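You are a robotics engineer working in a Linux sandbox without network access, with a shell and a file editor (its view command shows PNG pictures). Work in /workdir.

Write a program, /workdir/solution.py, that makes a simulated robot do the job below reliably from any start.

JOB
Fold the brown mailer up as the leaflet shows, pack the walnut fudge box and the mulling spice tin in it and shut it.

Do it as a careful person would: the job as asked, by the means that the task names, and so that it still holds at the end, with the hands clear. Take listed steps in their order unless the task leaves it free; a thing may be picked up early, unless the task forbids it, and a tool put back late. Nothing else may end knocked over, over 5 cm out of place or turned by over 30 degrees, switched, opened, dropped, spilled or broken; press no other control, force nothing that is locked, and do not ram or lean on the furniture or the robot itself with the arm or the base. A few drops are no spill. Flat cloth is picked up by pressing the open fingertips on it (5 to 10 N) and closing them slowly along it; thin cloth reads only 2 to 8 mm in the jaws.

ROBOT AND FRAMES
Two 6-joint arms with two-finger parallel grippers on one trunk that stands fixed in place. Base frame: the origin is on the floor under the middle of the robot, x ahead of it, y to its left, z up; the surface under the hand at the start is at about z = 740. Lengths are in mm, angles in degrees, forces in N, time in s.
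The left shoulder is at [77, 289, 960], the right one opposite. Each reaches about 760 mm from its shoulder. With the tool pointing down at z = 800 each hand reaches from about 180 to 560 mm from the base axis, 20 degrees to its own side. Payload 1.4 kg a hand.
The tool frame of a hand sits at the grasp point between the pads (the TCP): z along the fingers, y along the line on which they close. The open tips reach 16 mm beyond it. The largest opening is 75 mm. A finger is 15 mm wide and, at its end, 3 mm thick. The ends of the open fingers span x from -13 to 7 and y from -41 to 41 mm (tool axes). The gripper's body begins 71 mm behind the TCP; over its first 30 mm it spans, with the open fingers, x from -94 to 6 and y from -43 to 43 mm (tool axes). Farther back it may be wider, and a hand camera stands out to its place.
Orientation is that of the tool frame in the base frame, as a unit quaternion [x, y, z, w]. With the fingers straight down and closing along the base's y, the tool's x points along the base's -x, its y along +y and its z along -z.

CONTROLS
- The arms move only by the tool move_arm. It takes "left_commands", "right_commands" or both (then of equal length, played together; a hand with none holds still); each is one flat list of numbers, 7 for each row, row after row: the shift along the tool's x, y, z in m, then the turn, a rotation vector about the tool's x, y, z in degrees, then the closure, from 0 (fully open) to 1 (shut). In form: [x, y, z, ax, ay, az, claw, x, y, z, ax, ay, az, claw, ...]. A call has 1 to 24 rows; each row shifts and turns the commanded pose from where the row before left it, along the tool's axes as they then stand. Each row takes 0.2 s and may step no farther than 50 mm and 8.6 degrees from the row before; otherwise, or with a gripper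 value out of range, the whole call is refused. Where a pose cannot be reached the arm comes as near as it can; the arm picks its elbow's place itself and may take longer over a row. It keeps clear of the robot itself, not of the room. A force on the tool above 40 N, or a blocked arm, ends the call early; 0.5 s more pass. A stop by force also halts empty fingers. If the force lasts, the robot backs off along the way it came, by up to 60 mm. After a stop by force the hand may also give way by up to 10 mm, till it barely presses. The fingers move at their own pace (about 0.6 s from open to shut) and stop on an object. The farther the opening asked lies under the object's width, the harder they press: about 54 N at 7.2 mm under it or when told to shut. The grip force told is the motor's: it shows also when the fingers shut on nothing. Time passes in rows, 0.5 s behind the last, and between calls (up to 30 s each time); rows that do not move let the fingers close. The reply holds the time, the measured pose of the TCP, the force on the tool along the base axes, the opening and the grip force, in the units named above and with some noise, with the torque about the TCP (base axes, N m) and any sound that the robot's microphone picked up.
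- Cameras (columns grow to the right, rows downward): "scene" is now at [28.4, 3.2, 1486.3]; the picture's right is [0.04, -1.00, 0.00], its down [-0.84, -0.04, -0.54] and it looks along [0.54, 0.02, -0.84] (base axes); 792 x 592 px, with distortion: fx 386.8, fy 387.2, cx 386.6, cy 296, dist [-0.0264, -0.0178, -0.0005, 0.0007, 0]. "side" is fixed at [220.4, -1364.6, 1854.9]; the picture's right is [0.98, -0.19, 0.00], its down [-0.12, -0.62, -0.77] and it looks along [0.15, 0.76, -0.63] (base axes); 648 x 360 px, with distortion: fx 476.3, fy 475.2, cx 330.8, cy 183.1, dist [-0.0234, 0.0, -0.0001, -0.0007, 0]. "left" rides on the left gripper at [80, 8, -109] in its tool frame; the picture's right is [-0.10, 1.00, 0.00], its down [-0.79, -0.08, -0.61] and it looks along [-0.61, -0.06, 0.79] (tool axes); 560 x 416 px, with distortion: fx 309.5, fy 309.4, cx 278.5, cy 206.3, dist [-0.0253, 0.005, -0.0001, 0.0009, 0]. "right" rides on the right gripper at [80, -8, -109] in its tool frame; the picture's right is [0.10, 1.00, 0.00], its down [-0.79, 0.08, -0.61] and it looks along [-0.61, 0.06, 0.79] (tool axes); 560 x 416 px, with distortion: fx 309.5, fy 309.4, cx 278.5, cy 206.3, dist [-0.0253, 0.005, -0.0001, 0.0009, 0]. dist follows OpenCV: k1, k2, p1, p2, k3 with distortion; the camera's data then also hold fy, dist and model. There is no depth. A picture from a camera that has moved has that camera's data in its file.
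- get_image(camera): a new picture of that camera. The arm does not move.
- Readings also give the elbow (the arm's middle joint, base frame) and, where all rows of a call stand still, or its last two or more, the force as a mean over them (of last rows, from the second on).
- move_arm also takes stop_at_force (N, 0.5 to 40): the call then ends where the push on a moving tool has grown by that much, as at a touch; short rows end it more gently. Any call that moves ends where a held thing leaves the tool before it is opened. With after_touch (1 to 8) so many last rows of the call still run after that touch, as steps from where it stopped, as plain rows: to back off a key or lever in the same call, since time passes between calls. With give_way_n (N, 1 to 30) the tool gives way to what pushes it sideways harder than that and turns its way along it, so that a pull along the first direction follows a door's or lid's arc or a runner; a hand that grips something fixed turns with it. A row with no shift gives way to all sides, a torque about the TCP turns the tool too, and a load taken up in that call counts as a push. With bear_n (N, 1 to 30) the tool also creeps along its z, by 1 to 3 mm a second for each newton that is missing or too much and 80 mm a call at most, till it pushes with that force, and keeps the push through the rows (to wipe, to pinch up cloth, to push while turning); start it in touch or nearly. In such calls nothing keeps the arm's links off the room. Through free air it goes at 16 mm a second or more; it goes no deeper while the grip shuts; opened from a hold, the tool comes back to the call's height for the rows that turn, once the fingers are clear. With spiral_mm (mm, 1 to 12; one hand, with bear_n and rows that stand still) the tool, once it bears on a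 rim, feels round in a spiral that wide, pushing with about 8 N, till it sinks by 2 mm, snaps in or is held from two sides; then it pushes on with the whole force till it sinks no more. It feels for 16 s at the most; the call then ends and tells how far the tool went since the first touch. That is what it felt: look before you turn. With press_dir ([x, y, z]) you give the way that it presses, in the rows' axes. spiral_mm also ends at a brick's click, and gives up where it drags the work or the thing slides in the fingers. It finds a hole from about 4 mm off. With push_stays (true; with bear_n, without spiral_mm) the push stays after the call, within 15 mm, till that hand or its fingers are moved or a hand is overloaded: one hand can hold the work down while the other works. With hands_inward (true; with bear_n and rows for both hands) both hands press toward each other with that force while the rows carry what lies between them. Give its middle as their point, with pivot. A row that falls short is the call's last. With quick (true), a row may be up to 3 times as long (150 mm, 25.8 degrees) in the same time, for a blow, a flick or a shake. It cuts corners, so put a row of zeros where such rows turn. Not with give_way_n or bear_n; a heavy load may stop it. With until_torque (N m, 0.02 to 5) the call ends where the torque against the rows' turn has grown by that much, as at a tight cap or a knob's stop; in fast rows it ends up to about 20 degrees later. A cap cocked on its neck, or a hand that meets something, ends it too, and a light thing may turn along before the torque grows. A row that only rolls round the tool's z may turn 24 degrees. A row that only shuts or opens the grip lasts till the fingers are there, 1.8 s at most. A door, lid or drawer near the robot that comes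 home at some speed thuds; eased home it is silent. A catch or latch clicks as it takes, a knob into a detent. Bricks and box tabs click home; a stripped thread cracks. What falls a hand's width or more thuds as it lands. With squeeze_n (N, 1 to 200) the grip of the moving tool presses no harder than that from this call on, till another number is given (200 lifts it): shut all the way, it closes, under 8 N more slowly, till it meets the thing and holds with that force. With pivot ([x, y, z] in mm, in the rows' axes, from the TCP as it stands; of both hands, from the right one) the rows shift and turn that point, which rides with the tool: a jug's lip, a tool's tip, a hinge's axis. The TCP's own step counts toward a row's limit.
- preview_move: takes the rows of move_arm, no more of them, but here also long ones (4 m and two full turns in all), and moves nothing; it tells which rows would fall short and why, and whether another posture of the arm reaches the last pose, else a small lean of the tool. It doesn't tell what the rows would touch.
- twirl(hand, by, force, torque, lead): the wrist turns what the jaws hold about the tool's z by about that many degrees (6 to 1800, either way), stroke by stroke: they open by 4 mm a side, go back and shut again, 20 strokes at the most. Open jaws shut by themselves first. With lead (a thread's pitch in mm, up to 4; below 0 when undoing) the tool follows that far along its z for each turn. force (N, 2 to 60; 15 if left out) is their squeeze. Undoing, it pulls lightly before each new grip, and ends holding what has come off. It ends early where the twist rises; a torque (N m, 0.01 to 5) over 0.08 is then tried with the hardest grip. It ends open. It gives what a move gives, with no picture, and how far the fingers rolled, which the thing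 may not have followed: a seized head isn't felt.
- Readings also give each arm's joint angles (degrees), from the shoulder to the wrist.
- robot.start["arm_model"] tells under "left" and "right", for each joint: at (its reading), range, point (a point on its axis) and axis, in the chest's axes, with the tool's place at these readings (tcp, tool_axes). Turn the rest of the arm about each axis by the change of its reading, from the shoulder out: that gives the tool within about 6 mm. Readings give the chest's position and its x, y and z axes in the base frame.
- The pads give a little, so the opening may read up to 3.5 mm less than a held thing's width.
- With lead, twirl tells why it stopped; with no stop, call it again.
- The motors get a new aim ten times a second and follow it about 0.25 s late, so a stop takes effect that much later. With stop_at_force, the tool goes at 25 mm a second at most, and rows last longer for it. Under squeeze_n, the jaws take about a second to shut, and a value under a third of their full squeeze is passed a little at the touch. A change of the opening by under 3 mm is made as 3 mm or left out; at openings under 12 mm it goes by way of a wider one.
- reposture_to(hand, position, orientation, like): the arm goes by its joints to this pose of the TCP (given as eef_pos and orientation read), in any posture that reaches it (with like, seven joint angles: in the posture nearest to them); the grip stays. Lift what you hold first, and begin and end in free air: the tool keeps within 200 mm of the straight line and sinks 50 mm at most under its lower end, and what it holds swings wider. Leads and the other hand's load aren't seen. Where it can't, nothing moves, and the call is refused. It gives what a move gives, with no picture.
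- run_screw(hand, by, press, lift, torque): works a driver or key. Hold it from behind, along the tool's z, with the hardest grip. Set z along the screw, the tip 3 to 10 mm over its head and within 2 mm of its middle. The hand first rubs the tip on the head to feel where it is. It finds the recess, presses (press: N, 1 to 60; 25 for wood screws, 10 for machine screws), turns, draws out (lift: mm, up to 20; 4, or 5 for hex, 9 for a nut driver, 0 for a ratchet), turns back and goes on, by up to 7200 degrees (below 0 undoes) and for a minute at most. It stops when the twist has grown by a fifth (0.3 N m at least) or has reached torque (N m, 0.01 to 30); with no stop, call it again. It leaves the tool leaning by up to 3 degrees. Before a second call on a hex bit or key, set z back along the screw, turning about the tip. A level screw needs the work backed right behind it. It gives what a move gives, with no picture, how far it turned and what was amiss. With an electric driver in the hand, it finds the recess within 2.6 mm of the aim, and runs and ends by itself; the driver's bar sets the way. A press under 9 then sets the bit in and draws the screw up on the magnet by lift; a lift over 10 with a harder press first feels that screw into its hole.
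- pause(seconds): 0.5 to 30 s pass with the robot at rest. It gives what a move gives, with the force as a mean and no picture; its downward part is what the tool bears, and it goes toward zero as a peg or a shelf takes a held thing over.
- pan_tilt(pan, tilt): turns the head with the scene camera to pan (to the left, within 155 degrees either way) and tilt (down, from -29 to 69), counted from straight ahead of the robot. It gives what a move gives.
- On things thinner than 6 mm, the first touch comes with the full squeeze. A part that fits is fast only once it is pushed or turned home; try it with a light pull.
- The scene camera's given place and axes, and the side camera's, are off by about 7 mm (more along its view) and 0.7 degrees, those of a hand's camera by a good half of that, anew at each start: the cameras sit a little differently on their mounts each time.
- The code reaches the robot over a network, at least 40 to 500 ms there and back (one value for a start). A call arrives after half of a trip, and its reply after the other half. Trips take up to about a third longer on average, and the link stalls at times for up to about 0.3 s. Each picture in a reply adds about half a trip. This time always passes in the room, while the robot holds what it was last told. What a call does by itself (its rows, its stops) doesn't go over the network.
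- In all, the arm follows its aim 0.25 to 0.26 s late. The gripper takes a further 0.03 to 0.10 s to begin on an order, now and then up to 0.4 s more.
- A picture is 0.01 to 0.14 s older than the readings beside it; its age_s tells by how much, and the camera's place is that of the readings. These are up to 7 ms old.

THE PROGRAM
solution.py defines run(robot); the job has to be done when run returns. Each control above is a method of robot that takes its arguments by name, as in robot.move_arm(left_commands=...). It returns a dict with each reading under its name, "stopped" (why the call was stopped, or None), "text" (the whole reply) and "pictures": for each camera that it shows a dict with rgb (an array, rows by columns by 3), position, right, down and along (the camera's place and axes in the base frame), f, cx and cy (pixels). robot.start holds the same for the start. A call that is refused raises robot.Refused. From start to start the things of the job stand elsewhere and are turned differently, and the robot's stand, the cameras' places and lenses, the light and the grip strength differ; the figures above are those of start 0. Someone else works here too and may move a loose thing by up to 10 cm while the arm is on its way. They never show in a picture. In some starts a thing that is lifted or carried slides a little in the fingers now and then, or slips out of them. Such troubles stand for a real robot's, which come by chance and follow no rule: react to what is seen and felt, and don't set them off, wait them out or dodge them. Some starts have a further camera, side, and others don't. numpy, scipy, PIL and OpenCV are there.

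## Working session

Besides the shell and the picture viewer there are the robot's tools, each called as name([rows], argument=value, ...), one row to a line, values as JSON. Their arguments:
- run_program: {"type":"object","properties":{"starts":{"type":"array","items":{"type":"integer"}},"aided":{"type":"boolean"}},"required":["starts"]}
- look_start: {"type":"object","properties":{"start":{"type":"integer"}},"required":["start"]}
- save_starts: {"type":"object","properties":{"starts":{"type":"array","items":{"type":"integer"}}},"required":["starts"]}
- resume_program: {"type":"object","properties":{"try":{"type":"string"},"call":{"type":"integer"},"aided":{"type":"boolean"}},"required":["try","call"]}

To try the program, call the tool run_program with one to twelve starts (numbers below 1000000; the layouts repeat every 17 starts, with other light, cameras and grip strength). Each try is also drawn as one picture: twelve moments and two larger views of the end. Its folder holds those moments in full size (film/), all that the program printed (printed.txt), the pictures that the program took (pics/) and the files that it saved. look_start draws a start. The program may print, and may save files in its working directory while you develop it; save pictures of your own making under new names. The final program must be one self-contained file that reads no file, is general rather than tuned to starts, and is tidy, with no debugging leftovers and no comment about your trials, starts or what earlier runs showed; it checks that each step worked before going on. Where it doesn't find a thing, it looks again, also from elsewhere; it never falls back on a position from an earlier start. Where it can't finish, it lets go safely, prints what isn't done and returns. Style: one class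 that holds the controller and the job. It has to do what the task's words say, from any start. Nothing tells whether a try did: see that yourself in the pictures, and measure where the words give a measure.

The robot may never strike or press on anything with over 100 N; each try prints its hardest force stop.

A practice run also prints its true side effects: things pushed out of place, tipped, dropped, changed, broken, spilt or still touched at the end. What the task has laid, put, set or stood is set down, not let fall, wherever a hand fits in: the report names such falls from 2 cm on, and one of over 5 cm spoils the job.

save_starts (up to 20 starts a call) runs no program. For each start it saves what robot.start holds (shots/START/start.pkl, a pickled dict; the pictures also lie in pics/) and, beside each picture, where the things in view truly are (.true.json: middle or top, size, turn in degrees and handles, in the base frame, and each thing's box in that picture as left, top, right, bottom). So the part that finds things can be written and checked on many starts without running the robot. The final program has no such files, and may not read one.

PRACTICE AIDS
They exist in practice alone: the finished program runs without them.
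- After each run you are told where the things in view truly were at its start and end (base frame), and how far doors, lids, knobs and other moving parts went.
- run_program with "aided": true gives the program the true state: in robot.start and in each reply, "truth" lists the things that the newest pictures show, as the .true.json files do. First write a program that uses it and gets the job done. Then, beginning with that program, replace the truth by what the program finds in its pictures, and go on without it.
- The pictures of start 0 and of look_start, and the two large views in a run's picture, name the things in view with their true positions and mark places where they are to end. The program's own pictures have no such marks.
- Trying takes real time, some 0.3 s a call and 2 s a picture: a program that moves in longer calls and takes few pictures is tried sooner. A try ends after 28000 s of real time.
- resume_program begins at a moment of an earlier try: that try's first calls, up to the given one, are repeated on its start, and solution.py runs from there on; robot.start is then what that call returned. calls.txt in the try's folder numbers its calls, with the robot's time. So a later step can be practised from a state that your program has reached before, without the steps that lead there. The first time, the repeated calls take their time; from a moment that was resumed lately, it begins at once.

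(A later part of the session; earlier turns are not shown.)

```bash
cd /workdir && cat src/6_sides.py src/7_lid.py
```

```text
    def clamp_key(self, hand, width=0., back=0., force=0.):
        """The waypoint with the front wall between the jaws."""
        lean, height = (52, 42) if min(self.folds['outer', side] for side in NAME) > 80 else (35, 22)
        tilt = ry(min(self.folds['front', 0] + 1, 89) - 90)
        point = [-59, 45, CARD / 2] + tilt @ [0, 0, height + back]
        return Key(self.spot(hand, point, tilt @ rx(-lean) @ rz(-90) @ DOWN), width, (0, 0, force))

    def steady(self, hand):
        """Take the front wall in the jaws, slide the mailer by it to where both arms work best, and hold it down."""
        self.approach({hand: [self.clamp_key(hand, 34, 110), self.clamp_key(hand, 34, 55)]})
        self.move({hand: self.clamp_key(hand, 34)}, 15)
        self.settle([hand])
        self.move({hand: [self.clamp_key(hand, 20, .3), self.clamp_key(hand, 10)]}, squeeze_n=30)
        self.hold([hand], 2, 0)
        if apart(self.box, self.home) > 14:
            start, self.box = self.clamp_key(hand).pose, self.home
            self.move({hand: [raised(start, 2), raised(self.clamp_key(hand).pose, 2)]}, 12)
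            self.settle([hand])
        self.move({hand: self.clamp_key(hand, force=10)})
        box, _, share = self.fit_mailer(self.look(), self.box, (4, 2.5, 2))
        self.dbg_note(f'steady w={self.opening(hand)} share {share:.2f} shift {twist_of(inverse(self.box) @ box)[[0, 1, 5]]} {self.dbg_off(box)}')
        if share > .35:
            self.box = box

    def let_go(self, hand):
        self.move({hand: self.key[hand].pose})
        self.hold([hand], 2, 35)
        clear = raised(self.key[hand].pose, 70)
        self.move({hand: [clear, pose([0, 130 * hand, 30]) @ clear]}, 25)

    def ear_key(self, hand, wall, angle, gap=0., push=0.):
        """The waypoint with the shut fingers against an ear's outside, low down and near its end."""
        end, folds = (1 if wall == 'back' else -1), {wall: self.folds[wall, 0], wall + ' ear': angle}
        frame = panel_frames({(wall, 0): folds[wall], (wall + ' ear', LEFT): angle})[wall + ' ear', LEFT]
        low, high = place(frame, [(end * 59, 134, 0), (end * 119, 134, 0)])
        point = low + (high - low) * max(.2, (20 - low[2]) / (high - low)[2])
        swing = np.interp(angle, [0, 140], [15, 35] if end > 0 else [12, 15])
        axes = rz(swing) @ rx(-52) @ rz(30 - swing if end > 0 else np.interp(angle, [0, 90], [-15, 5])) @ DOWN
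        return self.against(hand, wall + ' ear', folds, point, axes, -frame[:3, 2], gap, push * (1 + angle / 75))

    def fold_ear(self, hand, wall):
        """Sweep an ear round well past square, so that it stays in."""
        start = self.ear_key(hand, wall, 0, 10)
        outside = start._replace(pose=self.box @ pose([0, 45 * hand, 25]) @ inverse(self.box) @ start.pose)
        self.travel({hand: [outside._replace(pose=raised(outside.pose, 60)), outside]})
        self.move({hand: [start] + [self.ear_key(hand, wall, angle, push=1) for angle in range(10, 151, 10)]}, 11)
        self.dbg('ear', [hand])
        self.robot.pause(seconds=2)
        loose = [self.ear_key(hand, wall, angle, (150 - angle) / 10) for angle in range(135, 59, -15)]
        self.move({hand: loose + [self.box @ pose([0, 50 * hand, 45]) @ inverse(self.box) @ loose[-1].pose]}, 18)
        self.dbg('loose', [hand])

    def fold_ears(self, hand):
        self.steady(-hand)
        for wall in 'back', 'front':
            if self.folds[wall + ' ear', hand] < 70:
                self.fold_ear(hand, wall)
        self.park([hand])
        self.let_go(-hand)

    def ears_in(self, side):
        ears = [(wall + ' ear', side) for wall in ('back', 'front')]
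        self.survey(*([{ear: angle} for angle in (88, 0, 25, 50)] for ear in ears))
        return all(self.folds[ear] > 70 for ear in ears)

    def under_key(self, hand, angle, radius, gap=0., push=0.):
        """The waypoint with the shut fingers against the outside of the side panels, standing straight at the angle."""
        point = np.array([-10, 98.2, CARD / 2]) + rx(angle) @ [0, radius, 0]
        return self.against(hand, 'inner', dict(outer=angle), point, ry(-15) @ rx(-48) @ DOWN, rx(angle) @ [0, 0, -1],
                            gap, push)

    def fork_key(self, hand, u, v, z, lean, pitch, width, force=(0, 0, 0)):
        """The waypoint with the inner fingertip at a point, and the other finger outside the side wall."""
        goal = self.spot(hand, [u, v, z], rx(-lean) @ ry(-pitch) @ DOWN, [3, -width / 2, 16])
        return Key(goal, width, self.box[:3, :3] @ (np.array(force) * [1, hand, 1]))

    def raise_side(self, hand):
        """Tip the mailer to get the fingers under a side's panels, and stand those upright."""
        axes, held = ry(-15) @ rx(-48) @ DOWN, self.key[-hand]
        edge = self.box @ pose([0, -227 * hand, 0])
        tilt = edge @ pose([0, 0, 1], rx(4.5 * hand)) @ inverse(edge)
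        self.travel({hand: [Key(self.spot(hand, [-10, 250, 80], axes), 0), self.spot(hand, [-10, 245, 20], axes)]})
        self.move({-hand: [held.pose, tilt @ held.pose], hand: self.spot(hand, [-10, 240, 11], axes)}, 5)
        self.settle([hand])
        self.dbg('tilt')
        self.move({hand: self.spot(hand, [-10, 210, 9], axes)}, 10)
        self.move({-hand: [held.pose, held]}, 5)
        self.dbg('under')
        stages = (20, 108), (35, 108), (50, 104), (65, 95), (80, 88), (88, 85)
        self.move({hand: [self.under_key(hand, angle, radius, push=1.5) for angle, radius in stages]}, 12)
        self.dbg('side', [hand])

    def bend_side(self, hand):
        """Bend the inner wall over with one finger, while the other keeps the outer wall upright."""
        stages = ((-5, 88, 97, 48, 20, 25), (0, 68.5, 98, 48, 28, 47), (0, 58, 84, 45, 32, 59),
                  (0, 55, 71, 38, 35, 57), (0, 56, 60, 32, 35, 53))
        self.move({hand: [self.fork_key(hand, *stage) for stage in stages]}, 7, squeeze_n=200)
        self.dbg('bent', [hand])

    def lock_side(self, hand):
        """Roll the inner wall down, squeeze its tabs to their slots, and press them home with the gripper's body."""
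        def straddle(z, width, force=0):
            return Key(self.spot(hand, [25, 94.5, z], ry(-48) @ DOWN), width, (0, 0, force))

        stages = (5, 58, 48, 25, 38, 46), (15, 63, 28, 9, 44, 39), (20, 70, 19, 2, 46, 32)
        self.move({hand: [self.fork_key(hand, *stage) for stage in stages]}, 6)
        self.dbg('low', [hand])
        self.move({hand: self.fork_key(hand, 22, 80, 23, 3, 47, 22)}, 3)
        self.dbg('fork', [hand])
        self.move({hand: straddle(27, 14)}, 3)
        self.dbg('risen', [hand])
        self.hold([hand], 5, 0)
        self.dbg('shut', [hand])
        self.hold([hand], 2, 0, squeeze_n=7)
        self.heard = ''
        for z, force in (18, 6), (15.5, 11), (14, 15), (12, 18):
            self.move({hand: straddle(z, 0, force)}, 2)
            self.dbg('pressed', [hand])
            if 'click' in self.heard or self.felt(hand)[2] > 28:
                break
        self.move({hand: [straddle(16, 16), straddle(22, 28)]}, 3, squeeze_n=200)
        self.seat_top(hand)

    def seat_top(self, hand):
        """Press the top of a locked side wall flat."""
        def key(z, width, force=0):
            return Key(self.spot(hand, [-15, 92.5, z], ry(-28) @ DOWN), width, (0, 0, force))

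        self.move({hand: [key(78, 22), key(76, 0), key(75, 0)]}, 12)
        self.settle([hand])
        self.move({hand: [key(68, 0), key(65, 0, 15)]}, 3)
        self.dbg('seated', [hand])
        self.move({hand: [key(70, 0), key(95, 0)]}, 10)
        self.dbg('off', [hand])

    def ear_clamp(self, hand, wall, width=0., back=0., force=0.):
        """The waypoint with a back ear between the jaws, with the back wall at the given angle."""
        axes = ry(48 - min(wall, 90)) @ DOWN
        point = np.array([59, 95, CARD / 2]) + ry(-wall) @ [20, 0, 34] - axes[:, 2] * back
        return Key(self.spot(hand, point, axes, TIP + [2, 0, 0]), width, (0, 0, force))

    def prop_back(self, hand):
        """Take a back ear in the jaws, and hold the back wall upright by it."""
        wall = self.folds['back', 0]
        self.travel({hand: [self.ear_clamp(hand, wall, 35, 90), self.ear_clamp(hand, wall, 35, 50)]})
        self.move({hand: self.ear_clamp(hand, wall, 35)}, 15)
        self.settle([hand])
        self.hold([hand], 3, 0)
        self.dbg('clamped', [hand])
        self.move({hand: [self.ear_clamp(hand, angle, force=force)
                          for angle, force in zip(np.linspace(wall, 95, 5)[1:], (4, 7, 9, 10))]}, 3)
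        self.dbg('propped', [hand])
        self.move({hand: self.ear_clamp(hand, 85, force=3)}, 2)
        self.dbg('eased', [hand])

    def unprop(self, hand):
        self.move({hand: self.ear_clamp(hand, 90)})
        self.hold([hand], 2, 30)
        self.move({hand: raised(self.key[hand].pose, 80)}, 20)

    def fold_side(self, hand):
        """Stand a side wall up and lock it; till one is locked, the other hand has to keep the back wall upright."""
        self.steady(-hand)
        self.raise_side(hand)
        self.bend_side(hand)
        if self.folds['outer', -hand] < 80:
            self.let_go(-hand)
            self.prop_back(-hand)
            self.lock_side(hand)
            self.unprop(-hand)
        else:
            self.lock_side(hand)
            self.let_go(-hand)

    def side_locked(self, side):
        loose = {key: self.folds[key] for key in (('front', 0), ('back', 0))}
        self.survey([{**side_folds(side, 90, 90, 90), ('front', 0): 89, ('back', 0): 89}]
                    + [{**side_folds(side, *angles), **loose} for angles in ((52, 50, 50), (45, 10, 10), (0, 0, 0))])
        return self.folds['outer', side] > 80

    # ---------------------------------------------------------------- packing and shutting

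    def top_key(self, hand, lift=0., down=0., forward=0.):
        """The waypoint with one fingertip on a side wall's top, and the other just outside that wall."""
        return self.fork_key(hand, -10, 94.5, 66 + lift, 36, 8, 9, (-forward, 0, down))

    def hold_top(self, hand):
        self.approach({hand: [pose([0, 60 * hand, 0]) @ self.top_key(hand, 60).pose, self.top_key(hand, 12)]})
        self.settle([hand])
        self.move({hand: [self.top_key(hand, 1), self.top_key(hand, -.5, 22)]}, 4)
        self.dbg('top', [hand])

    def leave_top(self, hand):
        self.move({hand: self.top_key(hand, 4)}, 5)
        self.move({hand: pose([0, 70 * hand, 0]) @ self.top_key(hand, 50).pose}, 25)

    @staticmethod
    def shelf(hand):
        """The height at which a hand's thing lies in the mailer: the left one on the floor, the right one on top of it."""
        return CARD + (THINGS[LEFT].height if hand == RIGHT else 0)

    def pack(self, hand):
        """Set the hand's thing down in the middle of the mailer.

        Its front edge comes down first, because the wrist has to lean away from the upright lid."""
        self.find_thing(hand)
        half, height = THINGS[hand].width / 2, self.shelf(hand)
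        tilted = self.box @ pose([12 - half, 0, height], ry(-15)) @ pose([half, 0, 0])
        _, grip, goal = max(((*self.grip_for(hand, [self.things[hand], at], flip), at) for at, flip in
                             ((tilted @ pose([0, 0, 0], rz(flip - 90 * hand)), flip) for flip in (0, 180))),
                            key=lambda entry: entry[0])
        self.pick({hand: grip})

        def key(back, aside, lift):
            return self.box @ pose([-back, aside * hand, lift]) @ inverse(self.box) @ goal @ grip

        self.approach({hand: [raised(self.key[hand].pose, 15), key(35, 230, 45 - height)]})
        self.check_held()
        self.travel({hand: [key(33, 175, 88 - height), key(25, 0, 85 - height)]})
        self.check_held()
        self.move({hand: [key(9, 0, 35), key(2, 0, 10)]}, 12)
        self.settle([hand])
        self.move({hand: key(0, 0, -1)}, 4)
        self.dbg('set', [hand])
        self.hold([hand], 3, THINGS[hand].width + 7)
        self.held = {}
        self.move({hand: [key(5, 0, 20), key(20, 0, 80 - height), key(35, 150, 110 - height)]}, 18)

    def packed(self, hand):
        self.survey()
        at, clear = self.spot_thing(self.look(), THINGS[hand], raised(self.box, self.shelf(hand)), 45)
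        self.dbg_thing(hand, at, clear)
        return clear > .4

    def wing_key(self, hand, angle, gap=0., push=0.):
        """The waypoint with the shut fingers against a wing's outside, near its end."""
        folds = dict(back=90, wing=angle)
        frame = panel_frames({('back', 0): 90, ('wing', LEFT): angle})['wing', LEFT]
        swing = np.interp(angle, [0, 160], [0, 45])
        axes = rz(swing) @ rx(-60) @ rz(-5) @ DOWN
        return self.against(hand, 'wing', folds, place(frame, [172, 130, 0]), axes, -frame[:3, 2], gap,
                            push * (1 + angle / 75))

    def fold_wing(self, hand):
        """Sweep a wing round almost to the lid, so that it stays square to it."""
        start = self.wing_key(hand, -10, 10)
        outside = start._replace(pose=self.box @ pose([0, 40 * hand, 10]) @ inverse(self.box) @ start.pose)
        self.travel({hand: [outside._replace(pose=pose([-70, 40 * hand, 0]) @ outside.pose), outside]})
        self.move({hand: [start] + [self.wing_key(hand, angle, push=1.7) for angle in range(10, 161, 10)]}, 11)
        self.dbg('wing', [hand])
        self.robot.pause(seconds=5)
        self.dbg('dwelt', [hand])
        loose = [self.wing_key(hand, angle, (160 - angle) / 10) for angle in range(145, 69, -15)]
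        self.move({hand: loose + [self.box @ pose([0, 60 * hand, 20]) @ inverse(self.box) @ loose[-1].pose]}, 15)
        self.dbg('loose', [hand])

    def fold_flaps(self, hand):
        """Fold the wing on the hand's side, and before it the tuck flap if that is still straight."""
        self.steady(-hand)
        if self.folds['tuck', 0] < 30 and hand == LEFT:
            self.crease_tuck(hand)
        if self.folds['wing', hand] < 75:
            self.fold_wing(hand)
        self.park([hand])
        self.let_go(-hand)

    def flaps_in(self, side):
        self.survey([{('wing', side): angle} for angle in (95, -10, 20, 45, 65)],
                    [{('tuck', 0): angle} for angle in (50, 0, 20, 35, 65)])
        return self.folds['wing', side] > 75 and self.folds['tuck', 0] > 30

    def tuck_clamp(self, hand, tuck, width, back=0., push=0.):
        """The waypoint with the tuck flap between the jaws; past the wrist's range, the outer finger alone bends it on."""
        lid, roll = -np.interp(tuck, [0, 80], [0, 4]), np.interp(tuck, [0, 80, 110], [0, 78, 58])
        frame = panel_frames({('back', 0): 90, ('lid', 0): lid, ('tuck', 0): tuck})['tuck', 0]
        axes = ry(-lid - roll) @ rx(-55) @ rz(-90) @ DOWN
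        point = place(frame, [268, 45, 0 if push else (CARD - width) / 2]) - axes[:, 2] * back
        return Key(self.spot(hand, point, axes, [5, width / 2, 16]), width, self.box[:3, :3] @ frame[:3, 2] * -push)

    def crease_tuck(self, hand):
        """Bend the tuck flap well past square, while the lid still stands."""
        self.travel({hand: [self.tuck_clamp(hand, 0, 40, 110), self.tuck_clamp(hand, 0, 40, 65)]})
        self.move({hand: [self.tuck_clamp(hand, 0, 40), self.tuck_clamp(hand, 4, 12)]}, 12)
        self.move({hand: [self.tuck_clamp(hand, tuck, 6) for tuck in range(16, 81, 16)]}, 9)
        self.dbg('bent', [hand])
        self.move({hand: [self.tuck_clamp(hand, tuck, width, push=push)
                          for tuck, width, push in ((85, 12, 4), (93, 24, 6), (102, 35, 7), (110, 44, 7))]}, 4)
        self.dbg('pushed', [hand])
        self.robot.pause(seconds=5)
        self.move({hand: [self.tuck_clamp(hand, 92, 44, push=4), self.tuck_clamp(hand, 72, 40, push=1),
                          self.tuck_clamp(hand, 60, 36)]}, 7)
        self.move({hand: self.tuck_clamp(hand, 60, 36, 70)}, 18)
        self.dbg('free', [hand])

    def ridge_key(self, hand, lid, tuck, tilt, push=0., press=0., radius=37, gap=0., slack=OPEN):
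        """The waypoint with the front finger on the tuck flap, and the rear one on the lid or short of it by the slack."""
        frames = panel_frames({('back', 0): 90, ('lid', 0): lid, ('tuck', 0): tuck})
        front, inward = place(frames['tuck', 0], [236 + radius, -30, -gap]), frames['lid', 0][:3, 2]
        span = (place(frames['lid', 0], [200, 0, 0]) - front) @ inward / (ry(-tilt)[:, 0] @ inward)
        width = min(abs(span) + (-1 if press else slack), OPEN)
        axes = ry(-tilt) @ rx(-np.interp(lid, [0, 45], [35, 27])) @ rz(-90) @ DOWN
        goal = self.spot(hand, front, axes, [5, -width / 2, 16])
        return Key(goal, width, self.box[:3, :3] @ (-push * frames['tuck', 0][:3, 2] - press * inward))

    def lid_key(self, hand, lid, radius, tilt, force=0., gap=0.):
        """The waypoint with the rear one of the open fingers on the lid."""
        rear = place(panel_frames({('back', 0): 90, ('lid', 0): lid})['lid', 0], [122 + radius, -25, -gap])
        goal = self.spot(hand, rear, ry(-tilt) @ rx(-27) @ rz(-90) @ DOWN, [5, 25, 16])
        return Key(goal, 50, (0, 0, force))

    def tuck_in(self, hand):
        """Swing the lid down, bend the tuck flap toward it, and steer the flap in behind the front wall."""
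        def keys(*stages, pull, **options):
            hold = holding._replace(force=self.box[:3, :3] @ [-pull, 0, 22])
            return {hand: [self.ridge_key(hand, *stage, **options) for stage in stages], -hand: hold}

        def follow():
            self.box = pose((place(self.where(-hand), TIP) - anchor) * [1, 0, 0]) @ box

        holding, box, anchor = self.key[-hand], self.box, place(self.where(-hand), TIP)
        start = self.ridge_key(hand, 0, 55, 14, gap=12)
        self.travel({hand: [start._replace(pose=raised(start.pose, 35))]})
        self.move({hand: start}, 11, squeeze_n=200)
        self.move(keys((0, 62, 12, 1), (10, 72, 8, 3), (22, 80, 8, 4), pull=1), 11)
        self.dbg('22/80')
        self.move(keys((34, 92, 12, 5), (42, 103, 16, 6), pull=4), 9)
        self.dbg('42/103')
        follow()
        self.move(keys((48, 114, 18, 7), pull=6, slack=8), 5)
        self.settle([hand])
        self.dbg('48/114')
        follow()
        self.move(keys((56, 114, 18, 6, 1), (63, 114, 20, 5, 2), (68, 112, 22, 5, 3, 35), pull=4), 4)
        self.dbg('68/112')
        follow()
        self.move(keys((73, 108, 19, 5, 5, 26), (77, 102, 15, 3, 6, 18), pull=1), 3)
        self.dbg('77/102')
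        follow()

    def shut(self):
        self.hold_top(RIGHT)
        self.tuck_in(LEFT)
        self.move({LEFT: [self.lid_key(LEFT, 79, 73, 6, 6), self.lid_key(LEFT, 83, 88, 2, 6)]}, 5)
        self.dbg('83')
        self.move({LEFT: [self.lid_key(LEFT, 86, 100, 0, 7), self.lid_key(LEFT, 90, 102, 0, 12, -1)]}, 5)
        self.dbg('shut')
        self.leave_top(RIGHT)
        self.robot.pause(seconds=8)
        self.move({LEFT: [self.lid_key(LEFT, 90, 102, 0, 0, gap) for gap in (2, 12)]}, 4)
        self.dbg('off', [LEFT])
        self.move({LEFT: self.lid_key(LEFT, 90, 102, 0, 0, 70)}, 20)

    def is_shut(self):
        """Seen from the head, a half open lid hides within the mailer's outline; so look from the side too."""
        lids = [{('lid', 0): 90, ('tuck', 0): 90}] + [{('lid', 0): lid, ('tuck', 0): 50} for lid in range(0, 61, 10)]
        lids += [{('lid', 0): lid, ('tuck', 0): 105} for lid in (70, 78)]
        self.survey(lids)
        box = self.box
        self.survey(lids, views=(self.peek(hand, place(box, [0, 0, 80])) for hand in NAME))
        self.box = box
        return self.folds['lid', 0] > 85
```

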